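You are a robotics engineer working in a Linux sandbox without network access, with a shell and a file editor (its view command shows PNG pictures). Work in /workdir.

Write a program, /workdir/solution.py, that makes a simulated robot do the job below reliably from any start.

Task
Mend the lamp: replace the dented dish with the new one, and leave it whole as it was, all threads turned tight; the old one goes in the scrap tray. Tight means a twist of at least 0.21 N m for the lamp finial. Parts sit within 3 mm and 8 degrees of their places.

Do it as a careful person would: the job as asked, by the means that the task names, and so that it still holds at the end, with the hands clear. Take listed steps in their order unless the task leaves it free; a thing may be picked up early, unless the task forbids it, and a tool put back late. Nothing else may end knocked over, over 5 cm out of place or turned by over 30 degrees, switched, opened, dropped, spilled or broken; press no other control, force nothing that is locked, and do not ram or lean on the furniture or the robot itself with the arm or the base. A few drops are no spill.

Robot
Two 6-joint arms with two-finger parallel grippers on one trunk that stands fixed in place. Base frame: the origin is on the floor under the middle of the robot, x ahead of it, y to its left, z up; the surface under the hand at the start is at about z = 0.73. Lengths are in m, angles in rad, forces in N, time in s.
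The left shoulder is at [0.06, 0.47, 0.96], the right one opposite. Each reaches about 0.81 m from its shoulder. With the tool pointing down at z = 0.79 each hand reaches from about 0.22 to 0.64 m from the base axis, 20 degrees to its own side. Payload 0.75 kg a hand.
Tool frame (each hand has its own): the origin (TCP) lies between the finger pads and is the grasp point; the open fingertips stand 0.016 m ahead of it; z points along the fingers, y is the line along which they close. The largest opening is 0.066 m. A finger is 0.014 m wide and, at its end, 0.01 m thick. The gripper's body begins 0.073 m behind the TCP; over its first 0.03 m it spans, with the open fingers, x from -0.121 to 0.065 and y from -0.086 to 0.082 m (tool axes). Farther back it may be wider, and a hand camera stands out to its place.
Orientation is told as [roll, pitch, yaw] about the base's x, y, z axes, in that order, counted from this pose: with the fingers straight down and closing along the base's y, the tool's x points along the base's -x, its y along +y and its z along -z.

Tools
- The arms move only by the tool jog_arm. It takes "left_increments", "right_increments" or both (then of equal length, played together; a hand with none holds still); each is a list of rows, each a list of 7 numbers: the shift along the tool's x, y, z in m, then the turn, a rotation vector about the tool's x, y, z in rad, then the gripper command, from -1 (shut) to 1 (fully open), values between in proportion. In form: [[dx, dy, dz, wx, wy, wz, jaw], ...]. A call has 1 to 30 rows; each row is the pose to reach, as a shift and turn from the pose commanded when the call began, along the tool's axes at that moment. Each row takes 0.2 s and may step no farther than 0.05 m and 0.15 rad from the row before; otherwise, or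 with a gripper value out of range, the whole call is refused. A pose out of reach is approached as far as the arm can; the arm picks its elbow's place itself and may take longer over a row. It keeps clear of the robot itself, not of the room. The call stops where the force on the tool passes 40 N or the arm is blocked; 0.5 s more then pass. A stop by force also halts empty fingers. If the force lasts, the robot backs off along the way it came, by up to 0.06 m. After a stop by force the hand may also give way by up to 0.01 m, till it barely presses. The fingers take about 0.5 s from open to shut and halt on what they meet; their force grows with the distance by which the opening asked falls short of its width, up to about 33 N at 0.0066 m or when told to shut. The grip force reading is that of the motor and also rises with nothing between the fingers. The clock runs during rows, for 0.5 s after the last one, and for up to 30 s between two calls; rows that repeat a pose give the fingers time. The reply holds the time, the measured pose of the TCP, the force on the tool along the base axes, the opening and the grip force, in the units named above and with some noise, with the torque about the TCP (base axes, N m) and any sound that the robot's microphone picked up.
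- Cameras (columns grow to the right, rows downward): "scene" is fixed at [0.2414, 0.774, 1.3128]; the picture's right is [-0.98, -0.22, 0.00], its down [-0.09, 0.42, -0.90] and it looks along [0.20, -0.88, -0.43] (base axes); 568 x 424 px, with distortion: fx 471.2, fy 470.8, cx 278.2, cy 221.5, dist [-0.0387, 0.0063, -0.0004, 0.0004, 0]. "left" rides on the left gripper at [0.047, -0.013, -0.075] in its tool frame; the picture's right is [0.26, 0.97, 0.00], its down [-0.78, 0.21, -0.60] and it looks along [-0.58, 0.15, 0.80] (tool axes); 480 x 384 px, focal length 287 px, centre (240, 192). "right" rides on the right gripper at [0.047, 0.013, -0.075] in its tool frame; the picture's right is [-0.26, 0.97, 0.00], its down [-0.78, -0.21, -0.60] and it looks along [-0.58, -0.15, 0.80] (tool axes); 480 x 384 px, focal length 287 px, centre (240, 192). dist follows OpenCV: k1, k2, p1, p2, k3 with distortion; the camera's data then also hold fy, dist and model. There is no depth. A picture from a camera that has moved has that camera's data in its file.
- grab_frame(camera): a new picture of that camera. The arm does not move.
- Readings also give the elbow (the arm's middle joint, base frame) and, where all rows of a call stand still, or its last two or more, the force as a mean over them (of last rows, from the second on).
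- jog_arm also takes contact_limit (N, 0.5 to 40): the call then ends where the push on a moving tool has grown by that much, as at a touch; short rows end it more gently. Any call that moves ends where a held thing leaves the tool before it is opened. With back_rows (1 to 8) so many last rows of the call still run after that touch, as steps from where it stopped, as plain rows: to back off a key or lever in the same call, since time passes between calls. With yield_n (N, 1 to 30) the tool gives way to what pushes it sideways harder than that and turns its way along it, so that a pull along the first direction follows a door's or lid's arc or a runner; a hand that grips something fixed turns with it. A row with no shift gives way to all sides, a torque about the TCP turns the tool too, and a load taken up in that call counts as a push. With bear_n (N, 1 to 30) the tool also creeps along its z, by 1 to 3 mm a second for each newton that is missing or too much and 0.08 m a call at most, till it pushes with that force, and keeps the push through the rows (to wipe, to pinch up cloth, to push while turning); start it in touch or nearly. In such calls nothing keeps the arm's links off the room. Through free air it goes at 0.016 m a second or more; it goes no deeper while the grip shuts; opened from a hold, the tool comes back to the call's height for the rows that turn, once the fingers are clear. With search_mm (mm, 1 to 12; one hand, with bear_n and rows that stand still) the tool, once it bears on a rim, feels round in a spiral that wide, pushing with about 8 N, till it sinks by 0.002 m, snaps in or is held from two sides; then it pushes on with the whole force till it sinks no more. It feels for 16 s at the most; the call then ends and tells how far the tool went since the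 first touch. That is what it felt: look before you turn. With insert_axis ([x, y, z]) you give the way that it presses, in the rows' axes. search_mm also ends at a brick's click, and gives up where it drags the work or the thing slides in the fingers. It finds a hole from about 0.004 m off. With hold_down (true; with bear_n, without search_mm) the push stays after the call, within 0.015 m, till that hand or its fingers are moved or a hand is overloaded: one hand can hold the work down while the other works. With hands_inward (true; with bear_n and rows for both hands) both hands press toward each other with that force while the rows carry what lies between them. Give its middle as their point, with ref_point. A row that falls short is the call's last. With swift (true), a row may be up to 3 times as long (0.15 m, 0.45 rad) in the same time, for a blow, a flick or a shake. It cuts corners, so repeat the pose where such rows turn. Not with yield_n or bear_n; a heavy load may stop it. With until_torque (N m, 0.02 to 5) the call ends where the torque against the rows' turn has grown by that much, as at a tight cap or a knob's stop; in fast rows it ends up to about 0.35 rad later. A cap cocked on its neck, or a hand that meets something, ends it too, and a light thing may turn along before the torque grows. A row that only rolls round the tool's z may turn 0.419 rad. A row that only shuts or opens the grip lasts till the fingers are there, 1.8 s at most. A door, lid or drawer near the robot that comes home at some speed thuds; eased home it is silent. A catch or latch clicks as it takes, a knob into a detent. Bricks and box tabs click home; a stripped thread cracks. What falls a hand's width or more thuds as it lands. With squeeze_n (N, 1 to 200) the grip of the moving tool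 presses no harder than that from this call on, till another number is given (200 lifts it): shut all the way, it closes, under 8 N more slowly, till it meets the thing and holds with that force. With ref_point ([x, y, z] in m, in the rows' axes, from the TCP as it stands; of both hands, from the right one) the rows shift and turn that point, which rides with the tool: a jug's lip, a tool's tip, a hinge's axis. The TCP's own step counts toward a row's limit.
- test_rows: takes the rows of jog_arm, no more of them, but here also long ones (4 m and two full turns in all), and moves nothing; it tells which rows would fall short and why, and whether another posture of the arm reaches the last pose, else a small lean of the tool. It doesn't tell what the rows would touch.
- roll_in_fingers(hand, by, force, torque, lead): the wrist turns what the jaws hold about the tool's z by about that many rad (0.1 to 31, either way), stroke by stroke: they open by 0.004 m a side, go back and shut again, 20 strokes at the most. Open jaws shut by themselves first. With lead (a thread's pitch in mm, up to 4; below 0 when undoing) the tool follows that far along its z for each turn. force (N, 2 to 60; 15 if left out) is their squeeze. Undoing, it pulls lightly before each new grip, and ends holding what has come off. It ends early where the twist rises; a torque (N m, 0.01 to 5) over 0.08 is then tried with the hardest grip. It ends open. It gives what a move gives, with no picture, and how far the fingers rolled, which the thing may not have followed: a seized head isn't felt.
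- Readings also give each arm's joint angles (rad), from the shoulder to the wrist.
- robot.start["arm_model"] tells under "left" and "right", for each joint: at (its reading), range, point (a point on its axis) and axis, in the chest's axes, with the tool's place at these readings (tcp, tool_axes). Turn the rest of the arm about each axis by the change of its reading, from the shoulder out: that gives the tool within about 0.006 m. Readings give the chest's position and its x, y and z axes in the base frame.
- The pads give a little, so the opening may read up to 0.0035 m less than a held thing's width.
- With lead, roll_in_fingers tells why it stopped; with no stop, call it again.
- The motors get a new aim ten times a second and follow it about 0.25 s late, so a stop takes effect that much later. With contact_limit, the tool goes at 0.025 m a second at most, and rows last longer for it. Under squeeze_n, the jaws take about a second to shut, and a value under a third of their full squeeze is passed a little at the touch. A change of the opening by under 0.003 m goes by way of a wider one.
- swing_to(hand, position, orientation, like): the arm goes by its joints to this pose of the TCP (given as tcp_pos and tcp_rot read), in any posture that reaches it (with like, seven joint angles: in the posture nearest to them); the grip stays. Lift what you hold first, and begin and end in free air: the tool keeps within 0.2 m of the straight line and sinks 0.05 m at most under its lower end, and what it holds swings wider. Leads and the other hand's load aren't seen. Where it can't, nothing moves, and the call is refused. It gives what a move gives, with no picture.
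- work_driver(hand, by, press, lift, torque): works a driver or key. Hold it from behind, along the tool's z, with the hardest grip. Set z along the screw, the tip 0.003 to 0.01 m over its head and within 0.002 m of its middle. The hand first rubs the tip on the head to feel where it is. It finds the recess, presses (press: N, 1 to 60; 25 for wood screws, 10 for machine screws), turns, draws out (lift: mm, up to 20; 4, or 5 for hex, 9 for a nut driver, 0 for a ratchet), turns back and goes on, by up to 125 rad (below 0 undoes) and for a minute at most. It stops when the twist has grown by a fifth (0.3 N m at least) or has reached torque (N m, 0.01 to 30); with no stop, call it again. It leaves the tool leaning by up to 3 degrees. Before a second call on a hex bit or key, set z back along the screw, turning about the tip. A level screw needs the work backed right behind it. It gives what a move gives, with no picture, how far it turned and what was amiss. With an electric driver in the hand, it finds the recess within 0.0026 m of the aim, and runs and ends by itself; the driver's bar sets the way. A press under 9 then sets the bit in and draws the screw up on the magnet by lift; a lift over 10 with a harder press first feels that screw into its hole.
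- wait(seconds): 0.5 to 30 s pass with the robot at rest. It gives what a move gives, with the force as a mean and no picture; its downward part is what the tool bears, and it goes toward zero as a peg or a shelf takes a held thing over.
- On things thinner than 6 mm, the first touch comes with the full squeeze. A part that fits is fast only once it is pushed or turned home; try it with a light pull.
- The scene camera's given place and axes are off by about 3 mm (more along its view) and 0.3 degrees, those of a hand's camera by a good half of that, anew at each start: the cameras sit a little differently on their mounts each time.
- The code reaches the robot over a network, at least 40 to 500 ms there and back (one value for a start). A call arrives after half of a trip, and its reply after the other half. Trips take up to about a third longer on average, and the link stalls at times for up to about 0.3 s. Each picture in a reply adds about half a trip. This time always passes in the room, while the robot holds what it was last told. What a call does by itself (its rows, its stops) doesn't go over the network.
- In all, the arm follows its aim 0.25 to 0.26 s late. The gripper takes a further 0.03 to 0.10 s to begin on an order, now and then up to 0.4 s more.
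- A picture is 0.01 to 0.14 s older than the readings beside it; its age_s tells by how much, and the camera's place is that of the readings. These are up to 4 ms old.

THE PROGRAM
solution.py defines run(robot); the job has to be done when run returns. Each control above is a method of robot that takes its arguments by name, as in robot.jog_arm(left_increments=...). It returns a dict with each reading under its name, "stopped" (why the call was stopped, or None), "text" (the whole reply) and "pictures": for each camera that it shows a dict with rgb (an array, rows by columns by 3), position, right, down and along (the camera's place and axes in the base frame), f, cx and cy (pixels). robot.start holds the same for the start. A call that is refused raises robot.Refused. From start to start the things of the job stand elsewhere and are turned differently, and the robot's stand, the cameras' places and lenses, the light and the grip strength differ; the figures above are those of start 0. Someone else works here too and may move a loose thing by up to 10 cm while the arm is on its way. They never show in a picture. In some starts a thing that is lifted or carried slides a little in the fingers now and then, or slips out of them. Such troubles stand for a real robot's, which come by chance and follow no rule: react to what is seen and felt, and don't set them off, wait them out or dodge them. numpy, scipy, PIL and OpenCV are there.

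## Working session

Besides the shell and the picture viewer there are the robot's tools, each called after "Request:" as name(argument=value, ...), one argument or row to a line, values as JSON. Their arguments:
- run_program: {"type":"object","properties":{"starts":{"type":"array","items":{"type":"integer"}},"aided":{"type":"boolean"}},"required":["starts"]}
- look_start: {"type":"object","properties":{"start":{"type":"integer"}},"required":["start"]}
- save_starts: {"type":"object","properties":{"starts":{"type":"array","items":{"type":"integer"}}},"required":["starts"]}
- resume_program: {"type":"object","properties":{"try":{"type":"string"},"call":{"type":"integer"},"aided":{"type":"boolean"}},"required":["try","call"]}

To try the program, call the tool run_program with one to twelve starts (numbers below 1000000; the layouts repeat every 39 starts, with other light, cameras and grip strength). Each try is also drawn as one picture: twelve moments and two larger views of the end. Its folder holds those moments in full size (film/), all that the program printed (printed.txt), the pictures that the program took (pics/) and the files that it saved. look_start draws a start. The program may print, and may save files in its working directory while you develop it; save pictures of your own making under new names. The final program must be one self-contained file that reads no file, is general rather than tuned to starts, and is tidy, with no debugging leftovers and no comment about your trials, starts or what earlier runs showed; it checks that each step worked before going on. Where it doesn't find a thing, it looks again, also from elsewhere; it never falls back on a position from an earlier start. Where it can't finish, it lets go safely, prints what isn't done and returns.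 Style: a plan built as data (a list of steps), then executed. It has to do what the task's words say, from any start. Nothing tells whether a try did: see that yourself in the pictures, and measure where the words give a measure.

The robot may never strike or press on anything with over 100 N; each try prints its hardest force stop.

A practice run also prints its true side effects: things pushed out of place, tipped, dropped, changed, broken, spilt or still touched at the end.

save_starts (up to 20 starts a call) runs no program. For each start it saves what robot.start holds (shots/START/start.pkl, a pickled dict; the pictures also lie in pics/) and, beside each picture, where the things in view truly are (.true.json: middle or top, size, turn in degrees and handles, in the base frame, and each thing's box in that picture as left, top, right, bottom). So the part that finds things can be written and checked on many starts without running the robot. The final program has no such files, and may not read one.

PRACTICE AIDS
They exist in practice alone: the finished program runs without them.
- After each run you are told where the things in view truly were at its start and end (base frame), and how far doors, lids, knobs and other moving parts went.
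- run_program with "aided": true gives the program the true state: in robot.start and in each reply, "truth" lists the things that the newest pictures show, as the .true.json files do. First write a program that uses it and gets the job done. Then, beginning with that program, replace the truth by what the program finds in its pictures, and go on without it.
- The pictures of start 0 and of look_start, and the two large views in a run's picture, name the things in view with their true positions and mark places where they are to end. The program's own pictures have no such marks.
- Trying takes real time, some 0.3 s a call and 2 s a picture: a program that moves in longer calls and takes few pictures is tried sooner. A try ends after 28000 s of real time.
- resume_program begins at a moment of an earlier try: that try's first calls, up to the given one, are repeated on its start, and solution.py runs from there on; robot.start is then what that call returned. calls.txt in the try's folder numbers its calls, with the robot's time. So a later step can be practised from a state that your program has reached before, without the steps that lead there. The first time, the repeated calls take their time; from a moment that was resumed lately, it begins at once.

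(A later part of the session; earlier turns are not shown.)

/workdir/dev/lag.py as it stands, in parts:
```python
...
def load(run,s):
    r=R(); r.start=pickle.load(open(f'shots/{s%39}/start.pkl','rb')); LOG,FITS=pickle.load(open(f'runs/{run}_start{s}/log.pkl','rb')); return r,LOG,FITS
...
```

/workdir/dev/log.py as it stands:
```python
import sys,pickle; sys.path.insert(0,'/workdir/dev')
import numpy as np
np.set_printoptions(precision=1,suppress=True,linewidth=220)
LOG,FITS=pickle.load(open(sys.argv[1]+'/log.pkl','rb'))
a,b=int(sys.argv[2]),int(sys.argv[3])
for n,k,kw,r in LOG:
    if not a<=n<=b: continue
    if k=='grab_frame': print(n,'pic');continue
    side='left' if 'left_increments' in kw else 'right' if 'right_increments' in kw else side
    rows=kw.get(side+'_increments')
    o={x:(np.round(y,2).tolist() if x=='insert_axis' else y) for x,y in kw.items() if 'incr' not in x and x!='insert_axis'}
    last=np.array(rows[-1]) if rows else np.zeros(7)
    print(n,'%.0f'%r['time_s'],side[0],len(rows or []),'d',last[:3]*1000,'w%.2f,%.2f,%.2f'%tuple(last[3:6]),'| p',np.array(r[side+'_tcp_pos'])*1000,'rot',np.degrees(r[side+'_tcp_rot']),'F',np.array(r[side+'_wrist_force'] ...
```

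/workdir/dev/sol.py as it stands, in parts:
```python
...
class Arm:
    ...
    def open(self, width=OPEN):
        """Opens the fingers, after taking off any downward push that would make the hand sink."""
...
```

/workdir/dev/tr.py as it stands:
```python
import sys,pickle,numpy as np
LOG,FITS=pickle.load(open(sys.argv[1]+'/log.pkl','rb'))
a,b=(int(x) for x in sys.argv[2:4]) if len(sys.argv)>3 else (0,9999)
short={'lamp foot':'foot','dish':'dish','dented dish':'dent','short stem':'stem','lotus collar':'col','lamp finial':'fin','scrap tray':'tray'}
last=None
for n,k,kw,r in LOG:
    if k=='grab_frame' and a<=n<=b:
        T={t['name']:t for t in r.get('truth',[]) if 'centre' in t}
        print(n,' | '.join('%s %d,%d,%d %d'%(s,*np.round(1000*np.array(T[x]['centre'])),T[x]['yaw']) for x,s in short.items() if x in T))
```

```bash
cd /workdir; python dev/log.py runs/022_start9 92 108 | cut -c1-260; python dev/tr.py runs/022_start9 92 112; python - <<'EOF'
import pickle
LOG,F=pickle.load(open('/workdir/runs/022_start9/log.pkl','rb'))
print([r for n,k,kw,r in LOG if n==101][0]['text'])
print([t for t in [r for n,k,kw,r in LOG if k=='grab_frame' and n>101][0]['truth'] if 'collar' in t['name']])
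EOF
echo; python dev/log.py runs/022_start22 236 256 | cut -c1-260; python dev/tr.py runs/022_start22 200 275 | cut -c1-200
```

```text
92 pic
93 220 r 5 d [-1.5  0.   2.5] w0.00,0.00,-0.00 | p [ 344.9 -158.1  944.2] rot [ 0.1  2.8 48.2] F [ 1.   1.2 -0.2] Tz 0.00 w 66.1  
94 221 r 5 d [-0.6 -0.3 -1.6] w-0.00,-0.00,0.00 | p [ 344.7 -158.6  944.6] rot [ 0.   2.9 47.9] F [ 1.6  3.1 -0.2] Tz -0.02 w 66.1  
95 223 r 5 d [-1.1 -0.1 -1.2] w-0.00,-0.00,-0.00 | p [ 345.8 -156.4  948. ] rot [ 0.3  2.6 48.1] F [2.  1.5 0.6] Tz 0.03 w 66.1  
96 225 r 5 d [ 1.1 -0.8  2.3] w0.00,0.00,0.00 | p [ 347.5 -157.9  946.1] rot [-0.2  2.4 47.8] F [1.9 1.9 0.8] Tz 0.00 w 66.1  
97 226 r 5 d [1.2 1.5 0.4] w-0.01,0.01,-0.00 | p [ 344.6 -158.3  945.5] rot [ 0.3  3.  48.1] F [0.6 0.5 0.4] Tz 0.01 w 66.1  
98 228 r 1 d [0. 0. 0.] w0.00,0.00,0.00 | p [ 344.5 -158.2  945.4] rot [ 0.3  3.  48.2] F [0.2 0.5 1.6] Tz -0.01 w 41.7 {'squeeze_n': 20} 
99 231 r 11 d [  2.4   0.2 -44.9] w0.00,0.00,0.00 | p [ 343.7 -159.   986.8] rot [ 0.3  3.3 48.2] F [ 2.3  3.  -0.4] Tz -0.01 w 41.6  
100 pic
101 235 r 19 d [ 100.2 -265.4  143.1] w0.01,-0.01,0.79 | p [ 411.9 -223.2  972.1] rot [-0.6  3.5 33.7] F [-2.8 -0.9 -3.5] Tz -0.02 w 7.4  stopped in row 8 (right hand): the held thing left
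102 236 l 1 d [0. 0. 0.] w0.00,0.00,0.00 | p [ 270.3  418.6 1118.9] rot [ 1.   1.5 -0.2] F [0.  1.3 0.2] Tz 0.01 w 65.8  
103 236 l 1 d [0. 0. 0.] w0.00,0.00,0.00 | p [ 270.3  418.6 1118.9] rot [ 1.   1.5 -0.2] F [-0.6 -0.5 -0.6] Tz -0.01 w 65.8  
104 237 r 1 d [0. 0. 0.] w0.00,0.00,0.00 | p [ 412.1 -222.8  972.6] rot [-0.5  3.4 33.6] F [ 2.8  1.8 -0.3] Tz -0.02 w 33.1  
105 240 r 9 d [  3.5  -0.7 -74.9] w0.00,-0.00,0.00 | p [ 413.9 -223.2 1051.3] rot [-0.6  3.2 33.6] F [-0.5  0.8 -0.7] Tz -0.01 w 33.1  
106 241 r 1 d [0. 0. 0.] w0.00,0.00,0.00 | p [ 414.  -223.2 1051.4] rot [-0.6  3.2 33.6] F [ 0.3 -0.1 -0.7] Tz -0.02 w 66.0  
107 245 r 11 d [17.6 92.7 56.8] w-0.00,-0.01,-0.25 | p [ 344.8 -158.7  995. ] rot [ 0.3  2.2 47.9] F [-1.2 -0.5 -0.5] Tz -0.05 w 66.0  
108 pic
92 foot 342,-149,847 -77 | dish 501,-239,765 35 | dent 342,-149,867 -77 | stem 342,-149,905 -77 | col 342,-149,932 -77 | fin 372,-345,771 169 | tray 467,149,757 -90
100 foot 342,-149,847 -77 | dish 501,-239,765 35 | dent 342,-149,867 -77 | stem 342,-149,905 -77 | col 342,-150,973 -77 | fin 372,-345,771 169 | tray 467,149,757 -90
108 foot 342,-149,847 -77 | dish 502,-239,765 35 | dent 342,-149,867 -77 | stem 342,-149,905 -77 | col 480,-236,775 -101 | fin 372,-345,771 169 | tray 467,149,757 -90
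109 foot 342,-149,847 -77 | dish 502,-239,765 35 | dent 342,-149,867 -77 | stem 342,-149,905 -77 | col 480,-236,775 -101 | fin 372,-345,771 169 | tray 467,149,757 -90
111 foot 342,-149,847 -77 | dish 502,-239,765 35 | dent 342,-149,867 -77 | stem 342,-149,905 -77 | col 480,-236,775 -101 | fin 372,-345,771 169
time_s: 234.7
left_tcp_pos: [0.2703, 0.4186, 1.1189]
left_tcp_rot: [0.018, 0.026, -0.004]
left_wrist_force: [-0.1, 0.0, 0.3]
left_wrist_torque: [-0.01, -0.01, 0.01]
left_width: 0.0658
left_grasp_force: 0.1
left_joint angles: [0.248, -0.431, 0.0, 1.796, -0.01, 1.806, 0.243]
left_elbow: [-0.0081, 0.4872, 1.2553]
right_tcp_pos: [0.4119, -0.2232, 0.9721]
right_tcp_rot: [-0.011, 0.061, 0.588]
right_wrist_force: [-2.8, -0.9, -3.5]
right_wrist_torque: [0.05, -0.16, -0.02]
right_width: 0.0074
right_grasp_force: 0.1
right_joint angles: [0.614, 0.307, 0.0, 1.454, -0.009, 1.443, 0.028]
right_elbow: [0.1792, -0.3858, 1.2282]
right joints allow a turn about the tool's z of: [2.967, -2.967]
chest position: [0.0001, -0.0, 0.9599]
chest axes: [[1.0, 0.0, 0.0], [0.0, 1.0, 0.0], [0.0, 0.0, 1.0]]
heard: thud
stopped in row 8 (right hand): the held thing left the tool; the commanded pose is now the measured one
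[{'name': 'lotus collar', 'centre': [0.48, -0.236, 0.775], 'size': [0.043, 0.043, 0.018], 'yaw': -101.0, 'tilt': 88, 'foot_top_z': [0.745, 0.806]}]

236 574 r 1 d [0. 0. 0.] w0.00,0.00,0.00 | p [ 492.9 -104.4  967.5] rot [-1.  -7.7 83.8] F [-3.2 -1.9 -0.4] Tz -0.01 w 65.8  
237 578 r 20 d [-3.7  2.4  0.4] w0.31,-0.01,1.56 | p [ 492.4 -101.   969.5] rot [ -2.5 -12.9  -6.8] F [-10.1 -10.1  -3.2] Tz 0.03 w 65.8  
238 pic
239 582 r 5 d [-0.1 -1.6 -5.7] w0.00,-0.01,-0.01 | p [ 492.  -102.3  969.3] rot [ -3.5 -12.8  -6.7] F [-3.2 -4.6 -3.2] Tz 0.03 w 65.8  
240 584 r 5 d [ 1.4  0.4 -1. ] w-0.00,-0.01,-0.00 | p [ 490.5 -102.4  969.3] rot [ -3.4 -13.2  -6.5] F [-4.6 -4.6 -2.6] Tz 0.02 w 65.8  
241 586 r 1 d [0. 0. 0.] w0.00,0.00,0.00 | p [ 489.7 -100.6  970.5] rot [ -3.3 -13.4  -6.3] F [3.5 4.6 3.2] Tz 0.00 w 28.0 {'squeeze_n': 20} 
242 590 r 20 d [-0.9 -3.5  6.5] w-0.33,0.01,-1.55 | p [ 490.1 -105.   970. ] rot [-1.6 -8.7 84. ] F [-11.4  -7.5  -3.7] Tz -0.07 w 28.0  
243 592 r 1 d [0. 0. 0.] w0.00,0.00,0.00 | p [ 490.6 -105.1  969.8] rot [-1.4 -8.7 83.9] F [-11.5  -8.5  -2.8] Tz -0.03 w 28.4 {'squeeze_n': 10} 
244 594 r 7 d [ -3.9   0.1 -26.5] w0.01,-0.01,0.00 | p [ 491.8 -106.7  994. ] rot [-1.5 -8.7 83.7] F [ 0.8 -1.   1.8] Tz 0.04 w 17.1  
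245 pic
246 596 r 1 d [0. 0. 0.] w0.00,0.00,0.00 | p [ 491.9 -106.7  994.2] rot [-1.5 -8.7 83.6] F [-3.  -3.1  2.5] Tz -0.04 w 16.3 {'squeeze_n': 20} 
247 598 r 21 d [213.  -40.5  90.9] w0.19,0.02,1.02 | p [ 493.1 -104.9 1034.9] rot [ -4.8 -12.3  84.4] F [0.7 0.9 3.1] Tz 0.08 w 0.0  stopped in row 4 (right hand): the held thing left
248 600 l 1 d [0. 0. 0.] w0.00,0.00,0.00 | p [ 265.7  418.9 1119.8] rot [-0.8 -3.2  0.4] F [-0.3 -0.2 -0.1] Tz -0.02 w 66.1  
249 600 l 1 d [0. 0. 0.] w0.00,0.00,0.00 | p [ 265.7  418.9 1119.8] rot [-0.8 -3.2  0.4] F [ 0.6 -0.7 -0.1] Tz -0.01 w 66.1  
250 602 r 1 d [0. 0. 0.] w0.00,0.00,0.00 | p [ 492.8 -104.2 1030.2] rot [ -4.1 -11.9  84.3] F [-11.8  -9.4  -5.3] Tz -0.03 w 26.0  
251 604 r 9 d [  4.2  -2.  -74.1] w0.06,-0.06,-0.01 | p [ 489.1 -121.  1093.6] rot [ -7.4 -14.9  85.5] F [ 0.1  0.1 -2.5] Tz 0.00 w 26.0  
252 605 r 1 d [0. 0. 0.] w0.00,0.00,0.00 | p [ 489.3 -121.3 1093.9] rot [ -7.4 -14.9  85.5] F [-2.4 -1.5 -4.8] Tz -0.09 w 66.1  
253 608 r 11 d [ 6.8 15.  46.3] w0.07,0.14,0.62 | p [ 480.2 -115.6 1048.8] rot [ -3.4 -10.1  48.7] F [3.2 3.3 2.1] Tz -0.03 w 66.1  
254 pic
255 613 r 6 d [-6.8  1.9  5.8] w0.03,0.02,0.13 | p [ 483.9 -109.2 1045. ] rot [-3.8 -9.2 41.1] F [-0.2 -1.5 -0.3] Tz -0.01 w 66.1  
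256 pic
207 foot 496,-102,847 -126 | dish 336,-243,765 159 | dent 496,-101,867 -125 | stem 496,-101,905 -125 | col 496,-101,932 -125 | fin 496,-102,972 -75 | tray 456,234,757 -89
219 foot 493,-102,847 -122 | dish 336,-243,765 159 | dent 493,-102,867 -122 | stem 493,-102,905 -122 | col 493,-102,932 -122 | fin 493,-102,972 15 | tray 456,234,757 -89
228 foot 493,-102,847 -122 | dish 336,-243,765 159 | dent 493,-102,867 -122 | stem 493,-102,905 -122 | col 493,-102,932 -122 | fin 493,-102,972 105 | tray 456,234,757 -89
238 foot 491,-102,847 -120 | dish 336,-243,765 159 | dent 491,-102,867 -120 | stem 491,-102,905 -120 | col 491,-102,932 -120 | fin 491,-102,973 -165 | tray 456,234,757 -89
245 foot 491,-102,847 -120 | dish 336,-243,765 159 | dent 491,-102,867 -120 | stem 491,-102,905 -120 | col 491,-101,932 -120 | fin 491,-102,973 -75 | tray 456,234,757 -89
254 foot 491,-102,847 -120 | dish 336,-243,765 159 | dent 491,-102,867 -120 | stem 491,-101,905 -120 | col 491,-101,932 -120 | fin 491,-102,973 -75
256 foot 491,-102,847 -120 | dish 336,-243,765 159 | dent 491,-102,867 -120 | stem 491,-101,905 -120 | col 491,-101,932 -120 | fin 491,-102,973 -75
258 foot 491,-102,847 -120 | dish 336,-243,765 159 | dent 491,-102,867 -120 | stem 491,-101,905 -120 | col 491,-101,932 -120 | fin 491,-102,973 -75 | tray 456,234,757 -89
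260 foot 491,-102,847 -120 | dish 336,-243,765 159 | dent 491,-102,867 -120 | stem 491,-101,905 -120 | col 491,-101,932 -120 | fin 491,-102,973 -75 | tray 456,234,757 -89
267 foot 491,-102,847 -120 | dish 336,-243,765 159 | dent 491,-102,867 -120 | stem 491,-101,905 -120 | col 491,-101,932 -120 | fin 491,-102,973 15 | tray 456,234,757 -89
```

View /workdir/runs/022_start9/film.png

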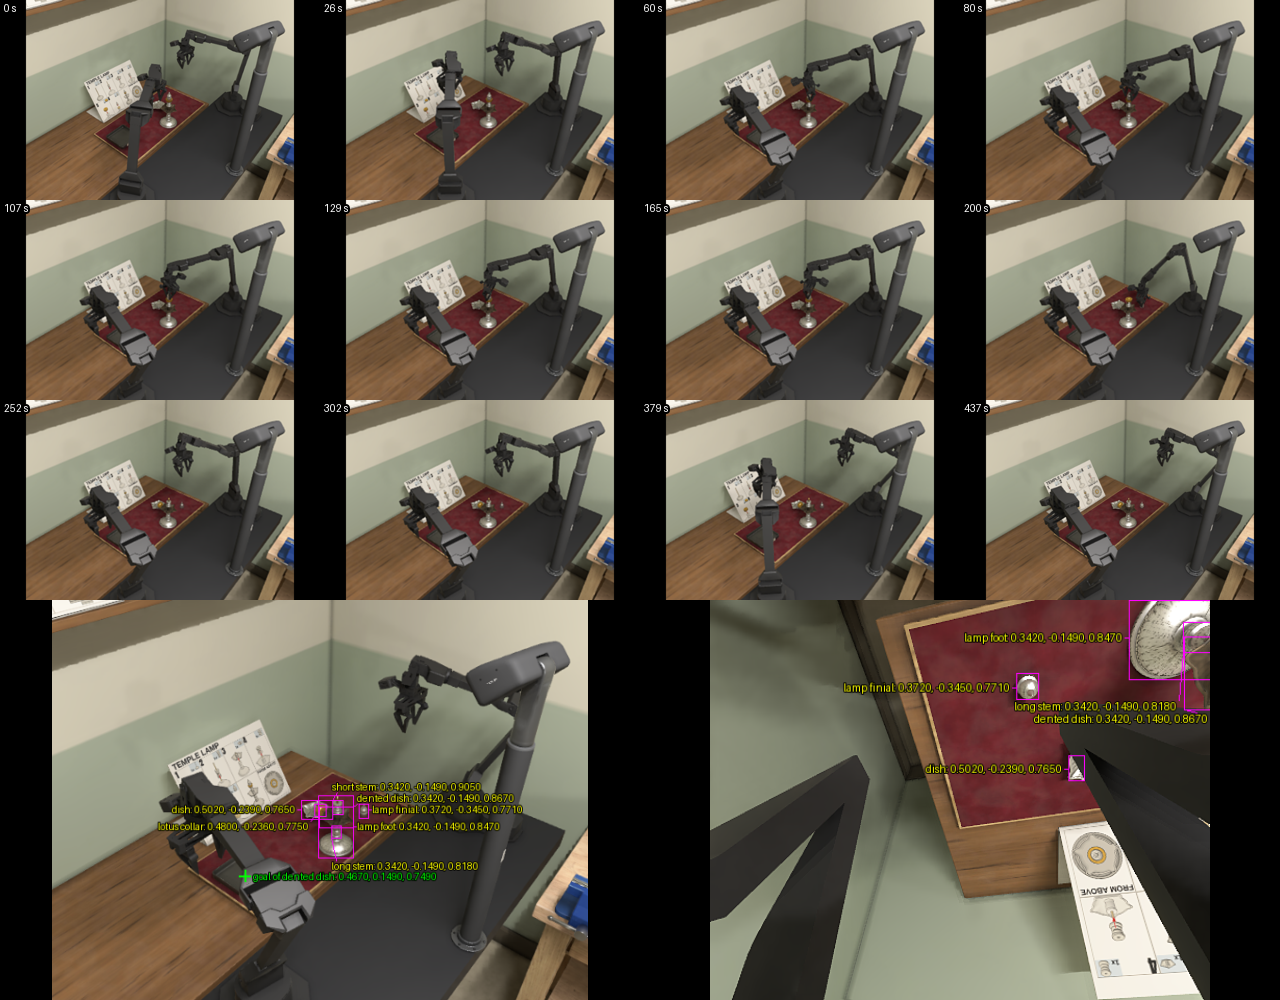

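```bash
cd /workdir; grep "=====\|PRINT" runs/022_start8/dev.txt; python dev/tr.py runs/022_start8 395 742 | sed 's/| dish.*| fin/| fin/; s/| tray.*//' | paste - - ; python dev/log.py runs/022_start8 512 560 | cut -c1-200
```

```text
  0     0 ===== find the lamp, the new dish and the tray
 10    34 ===== unscrew the finial
249   620 ===== take off the collar
269   666 ===== take off the short stem
294   734 ===== lay the dented dish in the tray
329   815 ===== put on the new dish
359   892 ===== put on the short stem
381   962 ===== put on the collar
401  1024 ===== screw on the finial
510  1276 ===== tighten the finial
547  1336 PRINT Could not tighten the finial: the finial is not between the fingers
547  1336 ===== tighten the finial
598  1416 PRINT Could not tighten the finial: the finial is not between the fingers
598  1416 ===== tighten the finial
660  1515 PRINT Could not tighten the finial: the None slipped out of the fingers
660  1515 ===== tighten the finial
712  1594 PRINT Could not tighten the finial: the finial is not between the fingers
712  1594 ===== tighten the finial
741  1650 ===== take the hands away
742  1656 PRINT The lamp is mended.
401 foot 468,-103,847 -71 | fin 523,-303,771 170 	404 foot 468,-103,847 -71 | fin 523,-303,771 170 
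406 foot 468,-103,847 -71 | fin 523,-303,771 170 	411 foot 468,-103,847 -71 | fin 522,-303,810 170 
415 foot 468,-103,847 -71 | fin 450,-110,1005 108 	423 foot 469,-103,847 -71 | fin 469,-103,972 146 
434 foot 471,-97,847 -79 | fin 471,-97,971 -169 	443 foot 472,-90,847 -86 | fin 472,-90,970 -123 
457 foot 474,-83,847 -95 | fin 474,-83,969 -78 	471 foot 474,-73,847 -106 | fin 474,-73,969 -32 
484 foot 475,-64,847 -118 | fin 475,-64,968 11 	497 foot 479,-59,847 -142 | fin 479,-59,967 56 
513 foot 478,-58,847 -143 | fin 478,-58,967 45 	515 foot 478,-58,847 -143 | fin 478,-58,967 45 
519 foot 478,-58,847 -143 | fin 478,-58,967 45 	533 foot 477,-52,847 -150 | fin 477,-52,967 17 
547 foot 464,-37,848 -153 | fin 462,-39,968 -3 	554 foot 463,-34,847 -150 | fin 463,-34,967 -1 
556 foot 463,-34,847 -150 | fin 463,-34,967 -1 	562 foot 463,-34,847 -150 | fin 463,-34,967 -1 
581 foot 463,-31,847 -154 | fin 463,-31,967 -15 	598 foot 445,-13,847 -151 | fin 444,-14,967 -16 
605 foot 442,-13,847 -148 | fin 442,-13,967 -13 	607 foot 442,-13,847 -148 | fin 442,-13,967 -13 
613 foot 442,-13,847 -148 | fin 442,-13,967 -13 	632 foot 440,-5,847 -157 | fin 440,-5,967 -29 
648 foot 433,1,848 -164 | fin 430,-1,968 -42 	667 foot 448,17,847 -150 | fin 448,17,967 -28 
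669 foot 448,17,847 -150 | fin 448,17,967 -28 	671 foot 448,17,847 -150 | fin 448,17,967 -28 
674 foot 448,17,847 -150 | fin 448,17,967 -28 	691 foot 446,20,847 -154 | fin 446,20,967 -45 
712 foot 441,36,847 -171 | fin 440,36,967 -68 	720 foot 441,36,847 -170 | fin 441,36,967 -67 
722 foot 441,36,847 -170 | fin 441,36,967 -67 	728 foot 441,36,847 -170 | fin 441,36,967 -67 
512 1285 r 11 d [20.6 13.  56.7] w-0.02,0.12,0.36 | p [ 465.4  -70.3 1043. ] rot [ -3.5 -14.2  45.5] F [-10.4 -10.3  -5. ] Tz 0.00 w 65.8  
513 pic
514 1290 r 10 d [ 4.8  4.9 81.9] w-0.01,-0.00,0.00 | p [475.1 -57.8 956.1] rot [ -3.  -14.   45.5] F [-1.8 -2.2 -2.2] Tz -0.01 w 65.8  
515 pic
516 1293 r 5 d [-2.2 -1.7 -5.5] w0.00,-0.00,0.00 | p [476.1 -59.4 964.1] rot [ -2.9 -13.9  45.4] F [-7.  -7.7 -3.4] Tz -0.01 w 65.8  
517 1294 r 5 d [-0.6 -0.3  2.5] w0.00,-0.00,0.00 | p [477.8 -59.2 960.4] rot [ -3.2 -13.8  45.1] F [-5.8 -6.4 -3.4] Tz 0.02 w 65.8  
518 1296 r 7 d [ 0.7 -1.   6.1] w-0.12,0.01,-0.49 | p [478.2 -58.3 960. ] rot [ -2.9 -12.7  74.3] F [-10.5 -10.6  -4. ] Tz -0.03 w 65.8  
519 pic
520 1300 r 5 d [-0.2  0.5 -7. ] w0.00,0.00,0.01 | p [477.7 -59.9 961.5] rot [ -2.6 -12.   73.5] F [-2.3 -2.6 -1.3] Tz -0.04 w 65.8  
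521 1301 r 1 d [0. 0. 0.] w0.00,0.00,0.00 | p [477.4 -59.4 960.8] rot [ -2.7 -12.   73.6] F [-4.4 -3.7 -0.4] Tz -0.06 w 27.7 {'squeeze_n': 60} 
522 1303 r 3 d [0. 0. 0.] w0.00,0.00,0.00 | p [477.6 -59.2 960.6] rot [ -2.9 -12.7  73.7] F [ 4.1  3.2 12.6] Tz 0.10 w 27.7 {'bear_n': 9} 
523 1304 r 2 d [-1.4  0.4 -5.9] w0.04,-0.01,0.12 | p [476.8 -58.4 960.8] rot [ -3.5 -13.4  67.9] F [1.3 0.8 8.2] Tz 0.20 w 27.7 {'bear_n': 9} 
524 1305 r 2 d [-0.2  0.2  0.1] w0.03,0.00,0.12 | p [476.3 -56.7 961.1] rot [ -3.8 -14.   61.3] F [ 5.2  4.1 10.8] Tz 0.18 w 27.8 {'bear_n': 9} 
525 1306 r 2 d [-0.4  0.   0.1] w0.03,0.00,0.12 | p [476.  -55.6 961.3] rot [ -3.8 -14.6  55.3] F [ 3.9  5.8 11. ] Tz 0.27 w 27.7 {'bear_n': 9} 
526 1307 r 2 d [ 0.6  0.5 12. ] w0.03,0.02,0.11 | p [476.4 -52.2 961.2] rot [ -3.9 -15.6  48. ] F [-10.6 -10.2  14.7] Tz 0.18 w 27.9 {'bear_n': 9} 
527 1308 r 2 d [ 0.9 -0.3  0.2] w0.03,0.01,0.12 | p [476.  -50.8 960.7] rot [ -4.1 -15.6  41.7] F [-8.6 -7.8 12.5] Tz 0.29 w 27.9 {'bear_n': 9} 
528 1310 r 2 d [-0.8 -0.3  0.2] w0.03,0.00,0.12 | p [476.5 -50.2 959.9] rot [ -3.9 -16.1  34.8] F [-9.4 -7.8 11.9] Tz 0.26 w 27.8 {'bear_n': 9} 
529 1311 r 2 d [-0.9 -0.3  0.2] w0.03,0.00,0.12 | p [476.9 -49.7 959.8] rot [ -4.  -16.4  28.7] F [-7.7 -6.9 11.5] Tz 0.36 w 27.9 {'bear_n': 9} 
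530 1312 r 1 d [-2.  -0.1 -7.2] w0.00,0.00,0.00 | p [476.8 -49.7 959.8] rot [ -4.  -15.9  27.9] F [-8.9 -7.2  6.7] Tz 0.26 w 27.9  
531 1313 r 1 d [0. 0. 0.] w0.00,0.00,0.00 | p [487.4 -62.  960.1] rot [ -4.2 -15.5  25.4] F [-2.4 -3.9  9.1] Tz 0.09 w 65.9  
532 1316 r 11 d [-2.1  6.9  6.6] w-0.22,-0.01,-0.83 | p [481.8 -50.9 941.4] rot [ -2.9 -11.5  74.2] F [-9.3 -8.3 -3.2] Tz -0.05 w 66.0  
533 pic
534 1319 r 6 d [ -1.9   3.9 -26.1] w0.01,-0.02,0.01 | p [477.6 -52.4 959.3] rot [ -2.5 -11.9  73.7] F [8.7 7.8 2. ] Tz -0.01 w 66.0  
535 1321 r 1 d [0. 0. 0.] w0.00,0.00,0.00 | p [476.7 -51.9 958.4] rot [ -2.5 -11.8  73.8] F [2.8 2.2 0. ] Tz 0.04 w 27.7 {'squeeze_n': 60} 
536 1322 r 3 d [0. 0. 0.] w0.00,0.00,0.00 | p [476.7 -51.8 958.2] rot [ -3.1 -12.8  73.8] F [ 6.2  4.3 12. ] Tz 0.08 w 27.8 {'bear_n': 15} 
537 1323 r 2 d [-1.5  0.3 -6. ] w0.04,-0.01,0.12 | p [476.2 -50.1 958.4] rot [ -4.  -13.7  69.6] F [2.1 2.4 9.2] Tz 0.35 w 27.8 {'bear_n': 15} 
538 1324 r 2 d [-0.2  0.   0.1] w0.03,0.00,0.12 | p [475.7 -48.8 958.5] rot [ -4.5 -15.   63.1] F [ 3.9  4.3 15.2] Tz 0.43 w 28.0 {'bear_n': 15} 
539 1326 r 2 d [-0.4 -0.1  0.1] w0.03,0.00,0.12 | p [476.1 -48.  958.1] rot [ -4.6 -15.5  55.6] F [-4.3 -4.  11. ] Tz 0.37 w 28.1 {'bear_n': 15} 
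540 1327 r 2 d [ 2.5  0.8 12.1] w0.03,0.03,0.11 | p [476.9 -47.3 958.6] rot [ -4.3 -16.   48.2] F [ -9.5 -10.1  20. ] Tz 0.22 w 28.1 {'bear_n': 15} 
541 1328 r 2 d [-0.4 -0.2  0.1] w0.03,0.00,0.12 | p [475.8 -45.7 958.7] rot [ -4.2 -16.4  41.5] F [-10.8 -10.7  18.4] Tz 0.24 w 28.0 {'bear_n': 15} 
542 1329 r 2 d [-0.6 -0.2  0.1] w0.03,0.00,0.12 | p [474.4 -42.9 959. ] rot [ -4.3 -16.5  36.2] F [-9.7 -7.9 18.9] Tz 0.42 w 28.0 {'bear_n': 15} 
543 1330 r 2 d [-1.  -0.2  0.2] w0.03,0.00,0.12 | p [473.3 -40.2 959.1] rot [ -4.  -16.8  29.2] F [-13.  -11.7  16.5] Tz 0.56 w 28.0 {'bear_n': 15} 
544 1331 r 1 d [ -3.5  -0.2 -12. ] w0.00,0.00,0.00 | p [473.3 -40.2 959.3] rot [ -4.3 -15.9  28.3] F [-7.7 -8.  10.5] Tz 0.36 w 28.0  
545 1332 r 1 d [0. 0. 0.] w0.00,0.00,0.00 | p [483.1 -50.1 961.6] rot [ -4.6 -16.2  26.7] F [-4.8 -5.8 13.7] Tz 0.22 w 65.7  
546 1336 r 11 d [1.7 4.1 5.8] w-0.23,-0.01,-0.80 | p [477.8 -37.9 958. ] rot [ -3.3 -14.7  71.3] F [-3.3  0.  11.1] Tz -0.30 w 65.5  
547 pic
548 1340 l 1 d [0. 0. 0.] w0.00,0.00,0.00 | p [ 267.8  420.1 1118.8] rot [0.3 0.2 0.1] F [-0.3 -0.4  0.1] Tz 0.00 w 65.9  
549 1341 l 1 d [0. 0. 0.] w0.00,0.00,0.00 | p [ 267.8  420.1 1118.8] rot [0.3 0.2 0.1] F [-0.2 -0.2 -0.4] Tz 0.02 w 65.9  
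550 1342 r 1 d [0. 0. 0.] w0.00,0.00,0.00 | p [477.5 -37.4 957.7] rot [ -3.3 -14.7  71.7] F [-2.   0.7 11. ] Tz -0.28 w 65.6  
551 1344 r 9 d [ -1.3  -3.2 -80.8] w0.01,-0.01,-0.00 | p [ 472.3  -60.7 1007. ] rot [ -2.5 -11.3  73.7] F [-2.3 -2.2 -1.8] Tz 0.01 w 65.8  
552 1345 r 1 d [0. 0. 0.] w0.00,0.00,0.00 | p [ 472.4  -60.7 1007.2] rot [ -2.5 -11.3  73.7] F [-1.9 -0.9 -0.8] Tz -0.01 w 65.8  
553 1349 r 12 d [ -9.7  22.3 -29.9] w0.10,-0.01,0.44 | p [ 451.8  -49.5 1033.2] rot [ -3.3 -12.9  47.7] F [11.6 13.6  5.4] Tz -0.04 w 65.8  
554 pic
555 1353 r 9 d [-1.9  6.4 72.1] w-0.01,0.02,-0.00 | p [461.7 -34.6 969.8] rot [ -2.7 -11.9  47.7] F [-2.1 -1.1 -1.2] Tz 0.01 w 65.8  
556 pic
557 1356 r 5 d [1.  0.8 7.8] w0.01,0.00,-0.00 | p [462.6 -33.8 962.3] rot [ -3.2 -11.9  47.8] F [6.4 7.3 2.3] Tz -0.03 w 65.8  
558 1357 r 5 d [ 0.8 -0.4  0.6] w-0.00,0.00,0.00 | p [461.9 -34.4 964.2] rot [ -3.1 -11.7  47.5] F [3.  3.  1.2] Tz -0.02 w 65.8  
559 1359 r 5 d [ 0.3 -0.4  2.7] w0.00,-0.00,-0.00 | p [461.9 -34.9 958.4] rot [ -3.1 -11.5  47.6] F [-5.1 -7.  -3.3] Tz 0.00 w 65.8  
560 1361 r 5 d [-1.2 -0.4 -2.9] w0.00,-0.00,-0.00 | p [462.6 -34.4 960.7] rot [ -3.2 -11.6  48. ] F [-3.1 -3.2 -2.3] Tz 0.00 w 65.8  
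```

```bash
cd /workdir; python dev/log.py runs/022_start8 415 510 | cut -c1-180; grep "seen r lamp" runs/022_start8/dev.txt | awk '$1>400 && $1<520'
```

```text
415 pic
416 1070 r 6 d [19.6  0.8 17.5] w-0.01,-0.00,0.01 | p [ 473.6 -102.   977.7] rot [   2.8    1.1 -160.8] F [ 3.3  1.5 -0.9] Tz 0.03 w 28.4  
417 1072 r 5 d [ 0.7 -1.2  4.1] w0.00,0.01,-0.00 | p [ 474.1 -101.   973.7] rot [   2.9    1.6 -160.7] F [11.1 10.1  2.4] Tz 0.03 w 28.4  
418 1074 r 3 d [0. 0. 0.] w0.00,0.00,0.00 | p [ 474.6 -100.6  969.6] rot [   2.9    1.7 -160.7] F [12.5 10.2  6.4] Tz 0.05 w 28.4 {'bear_n': 3} 
419 1090 r 3 d [0. 0. 0.] w0.00,0.00,0.00 | p [ 471.3 -102.8  966.9] rot [   1.7    4.7 -160.3] F [-2.3 -0.7  1.8] Tz 0.02 w 28.4 {'bear_n': 3, 'search_mm': 3} 
420 1094 r 15 d [0. 0. 0.] w0.00,0.00,5.50 | p [ 470.  -101.5  963.5] rot [   4.4    1.9 -115.2] F [-2.6 -1.2  1.5] Tz 0.01 w 28.2 {'until_torque': 0.12, 'bear_n': 3} 
421 1095 r 1 d [0. 0. 0.] w0.00,0.00,0.00 | p [ 469.4 -103.   960.9] rot [   4.2    1.3 -115.6] F [-4.9 -4.5 -0.8] Tz 0.01 w 66.2  
422 1099 r 15 d [0. 0. 0.] w0.00,0.00,-5.50 | p [ 469.1 -104.2  958.4] rot [   2.2    3.4 -161.4] F [-0.2  0.8  1.1] Tz -0.01 w 66.2  
423 pic
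424 1102 r 5 d [ 3.  -1.3 -8.8] w-0.01,-0.04,-0.01 | p [ 471.2 -100.9  965.7] rot [   3.1    0.9 -160.2] F [-8.8 -7.1 -4.1] Tz 0.01 w 66.2  
425 1104 r 5 d [ 1.3  0.  -1.2] w0.00,0.00,0.01 | p [ 472.5 -101.4  964.8] rot [   3.3    1.  -160.9] F [-7.9 -6.7 -4.6] Tz 0.00 w 66.2  
426 1106 r 5 d [ 0.2 -0.8 -2.2] w0.00,0.00,-0.00 | p [471.6 -99.5 966.3] rot [   2.6    0.9 -160.3] F [-7.2 -6.9 -3.8] Tz 0.02 w 66.2  
427 1107 r 5 d [ 0.4  1.2 -0.6] w-0.01,0.00,0.01 | p [ 473.5 -101.3  967.1] rot [   3.4    1.  -161.1] F [-7.8 -7.  -4.4] Tz 0.02 w 66.2  
428 1109 r 5 d [-0.8 -1.2  0.1] w0.01,0.00,-0.01 | p [ 471.9 -100.8  965.8] rot [   2.9    1.  -160.3] F [-6.3 -6.  -4.1] Tz -0.01 w 66.2  
429 1111 r 1 d [0. 0. 0.] w0.00,0.00,0.00 | p [ 472.6 -100.8  966.2] rot [   2.9    1.2 -160.4] F [1.  1.9 0.2] Tz 0.03 w 28.1 {'squeeze_n': 20} 
430 1117 r 15 d [0. 0. 0.] w0.00,0.00,5.50 | p [471.7 -95.3 965.6] rot [   3.3    0.3 -114.9] F [5.4 7.3 6.1] Tz 0.05 w 28.1 {'until_torque': 0.12, 'bear_n': 3} 
431 1118 r 1 d [ 0.1  0.  -2.1] w0.00,0.00,0.00 | p [471.  -96.3 965.9] rot [   3.1   -0.1 -115.1] F [-9.3 -7.8  0.6] Tz 0.04 w 28.1  
432 1119 r 1 d [0. 0. 0.] w0.00,0.00,0.00 | p [472.6 -99.2 965.8] rot [   3.1   -0.4 -115.7] F [-6.4 -5.1 -1.5] Tz -0.02 w 66.0  
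433 1123 r 15 d [0. 0. 0.] w0.00,0.00,-5.50 | p [ 472.3 -100.4  963.8] rot [   2.7    1.6 -161.3] F [3.9 4.5 2.7] Tz -0.01 w 66.0  
434 pic
435 1126 r 5 d [ 1.8 -4.7 -2.9] w-0.00,-0.01,-0.01 | p [472.5 -96.4 962.5] rot [   3.1    0.6 -160.4] F [-8.6 -8.2 -3.1] Tz -0.02 w 66.0  
436 1128 r 5 d [ 2.3 -1.8 -3.7] w0.00,0.01,0.01 | p [475.3 -93.8 967.7] rot [   2.7    1.4 -160.9] F [7.5 6.6 2.9] Tz -0.05 w 66.0  
437 1129 r 5 d [-1.3 -0.6  1.5] w-0.00,-0.00,-0.00 | p [474.4 -94.2 965.3] rot [   2.8    1.  -160.6] F [-8.2 -7.2 -4.3] Tz 0.02 w 66.0  
438 1132 r 1 d [0. 0. 0.] w0.00,0.00,0.00 | p [474.6 -94.2 964.8] rot [   2.7    1.  -160.7] F [-0.9 -0.6 -0.3] Tz -0.01 w 28.3 {'squeeze_n': 20} 
439 1135 r 15 d [0. 0. 0.] w0.00,0.00,5.50 | p [472.3 -87.9 964.3] rot [   3.2   -0.2 -114.4] F [7.  7.3 5.3] Tz 0.05 w 28.3 {'until_torque': 0.12, 'bear_n': 3} 
440 1136 r 1 d [ 0.   0.  -1.3] w0.00,0.00,0.00 | p [472.2 -88.1 964.4] rot [   3.2   -0.2 -114.5] F [-3.9 -3.2  0.6] Tz 0.04 w 28.2  
441 1138 r 1 d [0. 0. 0.] w0.00,0.00,0.00 | p [473.8 -91.1 964.3] rot [   3.1   -0.4 -115.2] F [2.4 2.6 1.7] Tz 0.02 w 66.1  
442 1141 r 15 d [0. 0. 0.] w0.00,0.00,-5.49 | p [472.5 -92.8 962.5] rot [   2.9    1.2 -161.2] F [-10.2  -8.   -3.5] Tz 0.01 w 66.1  
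443 pic
444 1144 r 5 d [ 2.4 -4.3 -2.7] w0.01,0.03,-0.01 | p [474.  -88.5 953.8] rot [   2.6    2.  -160.4] F [ 2.7  3.1 -2.4] Tz -0.02 w 66.1  
445 1146 r 5 d [  1.7  -1.  -11.4] w0.01,0.01,0.00 | p [475.  -87.7 973.6] rot [   2.2    3.  -160.5] F [-8.8 -7.4 -2.9] Tz 0.00 w 66.1  
446 1148 r 5 d [-0.4 -1.4  8.3] w0.00,-0.00,0.00 | p [475.1 -86.5 964.5] rot [   2.     2.9 -160.7] F [-6.8 -7.1 -3.7] Tz 0.02 w 66.1  
447 1150 r 5 d [-0.4  0.  -0.7] w-0.00,-0.00,-0.00 | p [474.9 -86.7 965.7] rot [   2.2    2.9 -160.6] F [-2.5 -2.7 -2.8] Tz 0.02 w 66.1  
448 1152 r 5 d [-0.2 -0.1  0.5] w-0.00,-0.00,-0.00 | p [474.9 -86.1 964.9] rot [   2.1    2.5 -160.6] F [1.8 1.7 1.2] Tz 0.01 w 66.1  
449 1153 r 5 d [-0.4  0.5 -0.2] w-0.00,0.00,-0.00 | p [474.  -87.3 958.7] rot [   2.4    2.1 -160.6] F [-2.5 -2.8 -3.5] Tz 0.04 w 66.1  
450 1155 r 5 d [ 1.1 -0.1 -6.4] w0.00,0.01,-0.00 | p [475.9 -86.8 971.2] rot [   2.1    3.5 -160.6] F [8.3 7.8 2.6] Tz 0.05 w 66.1  
451 1157 r 5 d [-1.5 -0.7  5.9] w-0.00,-0.01,-0.00 | p [474.2 -86.2 962.3] rot [   2.2    2.3 -160.6] F [-2.8 -1.7 -2. ] Tz 0.02 w 66.1  
452 1159 r 1 d [0. 0. 0.] w0.00,0.00,0.00 | p [475.2 -87.1 961.5] rot [   2.3    2.4 -160.7] F [4.2 3.4 0.5] Tz 0.08 w 28.3 {'squeeze_n': 20} 
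453 1163 r 15 d [0. 0. 0.] w0.00,0.00,5.50 | p [473.7 -81.  960.8] rot [   3.9    1.6 -114.5] F [13.3 12.6  9.1] Tz 0.03 w 28.3 {'until_torque': 0.12, 'bear_n': 3} 
454 1164 r 1 d [ 0.3  0.1 -5.1] w0.00,0.00,0.00 | p [472.4 -82.9 961.4] rot [   3.6    1.  -114.8] F [-8.4 -8.7 -0.7] Tz 0.03 w 28.3  
455 1165 r 1 d [0. 0. 0.] w0.00,0.00,0.00 | p [472.9 -85.4 961.6] rot [   3.4    0.6 -115. ] F [-6.9 -6.1 -3.1] Tz -0.02 w 65.9  
456 1169 r 15 d [0. 0. 0.] w0.00,0.00,-5.49 | p [473.  -85.1 964.8] rot [   1.8    3.1 -161.1] F [-0.4  0.  -0.2] Tz -0.01 w 65.9  
457 pic
458 1172 r 5 d [ 3.1 -3.3  0.4] w0.01,0.02,-0.01 | p [476.2 -81.8 964.2] rot [   1.7    4.3 -160.5] F [-10.   -9.2  -2.1] Tz 0.00 w 65.9  
459 1174 r 5 d [ 1.  -2.  -0.2] w0.00,0.00,0.00 | p [476.3 -79.1 960.8] rot [   1.7    4.1 -160.6] F [6.4 5.9 2.7] Tz -0.03 w 65.9  
460 1176 r 5 d [ 0.3  0.6 -3.6] w0.00,0.00,-0.00 | p [476.1 -79.3 960.4] rot [   1.4    3.9 -160.6] F [ 3.1  3.4 -0.6] Tz 0.03 w 65.9  
461 1177 r 5 d [ 0.5  0.5 -4. ] w-0.00,0.01,-0.00 | p [477.5 -80.3 964.9] rot [   1.7    4.6 -160.4] F [ 2.9  3.  -0.9] Tz 0.02 w 65.9  
462 1179 r 5 d [-0.8 -1.   0.4] w0.00,-0.00,0.00 | p [475.7 -80.2 962.7] rot [   1.5    4.1 -160.5] F [-3.9 -3.5 -3.5] Tz 0.01 w 65.9  
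463 1181 r 5 d [ 1.  -0.3 -1.7] w-0.00,0.01,-0.00 | p [477.4 -78.9 963. ] rot [   1.5    4.4 -160.5] F [12.3 12.6  3.8] Tz 0.01 w 65.9  
464 1183 r 5 d [-1.   0.4 -1.5] w-0.00,-0.00,0.00 | p [476.2 -80.2 965.1] rot [   1.4    4.4 -160.6] F [ 0.7  0.4 -2.9] Tz 0.02 w 65.9  
465 1184 r 5 d [ 0.4 -0.5  0.7] w-0.00,-0.00,-0.00 | p [476.6 -79.6 971.6] rot [   1.6    5.  -160.6] F [6.2 5.5 3.6] Tz -0.03 w 65.9  
466 1187 r 1 d [0. 0. 0.] w0.00,0.00,0.00 | p [477.1 -80.7 971.2] rot [   1.6    5.  -160.7] F [11.5  9.6  5.8] Tz 0.05 w 27.9 {'squeeze_n': 20} 
467 1191 r 15 d [0. 0. 0.] w0.00,0.00,5.50 | p [473.8 -70.6 971.9] rot [   5.1    4.1 -114.1] F [12.2 13.8 10.2] Tz 0.02 w 27.7 {'until_torque': 0.12, 'bear_n': 3} 
468 1192 r 1 d [ 0.6  0.2 -6.2] w0.00,0.00,0.00 | p [472.9 -73.6 972.8] rot [   4.8    3.3 -114.4] F [-9.6 -8.3  0.2] Tz 0.06 w 27.7  
469 1193 r 1 d [0. 0. 0.] w0.00,0.00,0.00 | p [475.3 -78.  973.1] rot [   4.5    3.  -115.3] F [-8.1 -7.1 -3.3] Tz -0.02 w 65.6  
470 1197 r 15 d [0. 0. 0.] w0.00,0.00,-5.50 | p [476.  -78.2 968.8] rot [   1.5    4.9 -160.9] F [-3.9 -5.5 -2.5] Tz 0.02 w 65.6  
471 pic
472 1200 r 5 d [ 1.  -7.1  5. ] w0.01,0.01,-0.00 | p [474.5 -70.  961.3] rot [   1.1    5.4 -160.3] F [-3.4 -3.5 -2.7] Tz 0.00 w 65.6  
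473 1201 r 5 d [ 2.3  0.8 -2.2] w0.00,0.00,0.00 | p [477.6 -71.4 957.7] rot [   1.2    5.1 -160.5] F [-0.5 -0.3 -2.9] Tz 0.00 w 65.6  
474 1203 r 5 d [ 0.1 -1.5 -6. ] w0.00,0.01,0.00 | p [477.2 -70.2 968.6] rot [   0.9    6.  -160.5] F [6.3 5.1 0.4] Tz 0.02 w 65.6  
475 1205 r 5 d [-0.9 -0.5  4.8] w-0.00,-0.01,-0.00 | p [476.6 -69.8 964.9] rot [   0.8    5.8 -160.5] F [ 0.9  1.  -0.8] Tz -0.02 w 65.6  
476 1207 r 5 d [-0.1  0.2  1.2] w-0.00,-0.00,-0.00 | p [476.7 -71.1 965.1] rot [   1.1    5.7 -160.5] F [-1.  -1.3 -1.4] Tz -0.02 w 65.6  
477 1208 r 5 d [ 0.2 -1.1  1.4] w0.00,-0.00,-0.00 | p [476.3 -69.1 964.1] rot [   0.6    5.5 -160.5] F [0.3 0.3 1.2] Tz -0.02 w 65.6  
478 1210 r 5 d [0.  1.  0.4] w-0.01,0.00,0.00 | p [477.4 -70.6 961.9] rot [   1.4    5.7 -160.5] F [-5.3 -5.1 -2.3] Tz 0.00 w 65.6  
479 1212 r 5 d [-0.3 -0.8 -1.8] w0.01,-0.00,-0.00 | p [475.6 -69.3 965.2] rot [   0.7    5.7 -160.6] F [-3.9 -3.4 -2.6] Tz 0.02 w 65.6  
480 1214 r 1 d [0. 0. 0.] w0.00,0.00,0.00 | p [477.  -71.  965.5] rot [   0.9    5.7 -160.7] F [-8.2 -9.3 -0.4] Tz 0.03 w 28.3 {'squeeze_n': 20} 
481 1219 r 15 d [0. 0. 0.] w0.00,0.00,5.50 | p [474.3 -63.  963.3] rot [   5.1    4.8 -114.4] F [-2.3 -0.5  3. ] Tz 0.05 w 28.3 {'until_torque': 0.12, 'bear_n': 3} 
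482 1220 r 1 d [0. 0. 0.] w0.00,0.00,0.00 | p [476.9 -67.6 959.5] rot [   4.8    4.1 -115.1] F [0.9 0.6 2. ] Tz 0.01 w 66.3  
483 1224 r 15 d [0. 0. 0.] w0.00,0.00,-5.50 | p [476.3 -68.1 957.2] rot [   0.5    6.  -160.9] F [1.3 1.6 1.9] Tz 0.01 w 66.3  
484 pic
485 1227 r 5 d [ 2.5 -5.5 -5.4] w0.01,0.03,-0.00 | p [475.9 -62.3 957.5] rot [   0.3    7.2 -160.3] F [7.8 9.  3.9] Tz -0.06 w 66.3  
486 1228 r 5 d [ 3.2 -0.8 -4.8] w0.01,0.01,0.00 | p [477.5 -60.9 966. ] rot [  -0.1    7.9 -160.3] F [4.2 4.7 1.8] Tz -0.03 w 66.3  
487 1230 r 5 d [ 0.1 -0.   3.4] w-0.00,-0.00,0.00 | p [479.  -60.  961.2] rot [  -0.1    7.4 -160.6] F [6.3 7.2 2.9] Tz -0.02 w 66.3  
488 1232 r 5 d [-0.9  0.3 -1.5] w-0.00,0.00,-0.00 | p [478.  -61.5 955.4] rot [   0.1    7.2 -160.5] F [-2.3 -3.2 -2.6] Tz 0.04 w 66.3  
489 1234 r 5 d [ 1.2 -0.8 -7.1] w0.00,0.01,-0.00 | p [478.5 -60.9 964.2] rot [  -0.1    7.7 -160.6] F [ 3.8  3.3 -0.1] Tz 0.01 w 66.3  
490 1236 r 5 d [-0.6 -0.4  1.5] w-0.00,-0.00,-0.00 | p [478.  -61.4 963. ] rot [   0.     7.5 -160.2] F [-4.7 -5.4 -5.4] Tz -0.01 w 66.3  
491 1237 r 5 d [ 0.2 -0.7  0.4] w0.00,0.00,0.00 | p [478.4 -60.2 967.6] rot [  -0.2    8.  -160.8] F [-7.9 -7.5 -4.7] Tz 0.04 w 66.3  
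492 1239 r 5 d [-1.2  0.3  4.9] w-0.00,-0.01,-0.01 | p [477.2 -60.5 963. ] rot [  -0.2    7.7 -160.6] F [-6.9 -8.2 -3.4] Tz 0.00 w 66.3  
493 1241 r 1 d [0. 0. 0.] w0.00,0.00,0.00 | p [478.8 -61.7 964.3] rot [  -0.2    7.8 -160.8] F [6.3 5.5 5.3] Tz 0.01 w 28.1 {'squeeze_n': 20} 
494 1247 r 15 d [0. 0. 0.] w0.00,0.00,5.50 | p [478.9 -55.3 959.3] rot [   5.8    7.  -114.1] F [-5.  -5.9 -0.1] Tz 0.10 w 28.5 {'until_torque': 0.12, 'bear_n': 3} 
495 1248 r 1 d [0. 0. 0.] w0.00,0.00,0.00 | p [478.2 -57.2 956.8] rot [   5.6    6.3 -114.8] F [-8.7 -9.7 -2.5] Tz 0.01 w 65.7  
496 1252 r 15 d [0. 0. 0.] w0.00,0.00,-5.50 | p [479.1 -57.6 953.1] rot [  -0.5    8.  -160.9] F [0.7 0.5 0.4] Tz 0.04 w 65.7  
497 pic
498 1255 r 5 d [ 1.7 -0.3 -8.4] w0.00,0.02,-0.00 | p [480.1 -58.6 956. ] rot [  -0.2    8.6 -160.2] F [-1.1 -2.8 -1.7] Tz 0.00 w 65.7  
499 1257 r 5 d [ 2.6 -2.4 -5.5] w0.01,0.01,0.00 | p [481.4 -56.2 964.3] rot [  -0.9    9.3 -160.8] F [-3.3 -4.2 -2.2] Tz 0.06 w 65.7  
500 1259 r 5 d [-0.7 -0.5  2.4] w-0.00,-0.00,-0.01 | p [479.9 -56.3 961.6] rot [  -0.9    8.8 -160.1] F [-6.4 -7.1 -2.9] Tz 0.03 w 65.7  
501 1260 r 5 d [ 1.2 -0.1 -0. ] w-0.00,0.01,0.01 | p [481.8 -55.9 964.2] rot [  -0.6    9.6 -160.7] F [-2.8 -3.7 -1.6] Tz 0.01 w 65.7  
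502 1262 r 5 d [-1.2 -0.4  2.2] w0.00,-0.01,-0.00 | p [479.8 -53.2 964.9] rot [  -1.4    9.3 -160.4] F [-11.1 -10.   -3.3] Tz -0.03 w 65.7  
503 1264 r 5 d [-0.3  2.9  3. ] w-0.01,-0.00,0.00 | p [481.6 -56.  960.3] rot [  -0.5    9.2 -160.6] F [1.3 0.4 0.9] Tz 0.05 w 65.7  
504 1266 r 5 d [-0.3 -0.4 -1.6] w0.00,-0.00,-0.00 | p [479.1 -57.2 957. ] rot [  -0.5    8.5 -160.3] F [-4.9 -5.9 -2.7] Tz -0.04 w 65.7  
505 1268 r 5 d [ 2.9 -0.7 -4.4] w0.00,0.01,0.00 | p [482.  -55.  968.7] rot [  -1.     9.8 -160.7] F [-9.3 -9.7 -3.3] Tz -0.01 w 65.7  
506 1270 r 1 d [0. 0. 0.] w0.00,0.00,0.00 | p [484.1 -56.7 968.9] rot [  -1.2    9.9 -160.9] F [ 8.2  7.9 11. ] Tz -0.02 w 28.1 {'squeeze_n': 20} 
507 1271 r 15 d [0. 0. 0.] w0.00,0.00,5.50 | p [485.3 -56.7 969.4] rot [  -2.5   10.  -168.9] F [12.3 12.9  8.1] Tz -0.12 w 28.0 {'until_torque': 0.12, 'bear_n': 3} stopped in row 
508 1272 r 1 d [ 0.6 -0.4 -4. ] w0.00,0.00,0.00 | p [483.3 -58.1 970.3] rot [  -2.     9.5 -168.1] F [-11.7 -11.9  -8.4] Tz -0.04 w 27.6  
509 1273 r 1 d [0. 0. 0.] w0.00,0.00,0.00 | p [483.7 -57.7 976. ] rot [  -2.1    9.8 -167.7] F [-10.2 -10.1  -3.8] Tz -0.04 w 65.8  
510 1276 r 10 d [  2.2   3.5 -76. ] w0.06,0.10,0.00 | p [ 475.5  -66.2 1040.9] rot [  -5.5   15.  -168. ] F [11.1 12.3  5.4] Tz -0.02 w 65.8  
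401  1024  seen r lamp [ 471.  -103.1  744.9] err [ 3.  -0.1 -0.6] E [ 1.8  1.6 -0. ]
415  1067  seen r lamp [ 472.3 -101.3  745.7] err [4.3 1.7 0.2] E [ 2.   1.8 -0. ]
423  1099  seen r lamp [ 472.4 -100.4  745.8] err [3.4 2.6 0.3] E [2.5 2.  0. ]
434  1123  seen r lamp [474.  -93.7 745.9] err [3.  3.3 0.4] E [ 2.3  2.  -0. ]
443  1141  seen r lamp [474.7 -86.7 745.8] err [2.7 3.3 0.3] E [ 2.3  2.  -0. ]
457  1169  seen r lamp [476.5 -79.6 745.9] err [2.5 3.4 0.4] E [ 2.3  2.1 -0. ]
471  1197  seen r lamp [476.7 -70.  746.1] err [2.7 3.  0.6] E [2.6 1.9 0. ]
484  1224  seen r lamp [478.1 -60.7 745.8] err [3.1 3.3 0.3] E [ 2.2  2.3 -0. ]
497  1252  seen r lamp [480.9 -55.8 745.8] err [1.9 3.2 0.3] E [ 2.3  2.2 -0. ]
513  1285  seen r lamp [479.1 -58.3 744.7] err [ 1.1 -0.3 -0.8] E [ 1.7  2.5 -0. ]
515  1290  seen r lamp [478.9 -57.2 744.9] err [ 0.9  0.8 -0.6] E [ 1.9  2.3 -0. ]
519  1296  seen r lamp [479.2 -57.7 743.3] err [ 1.2  0.3 -2.2] E [ 2.2  1.9 -0. ]
```

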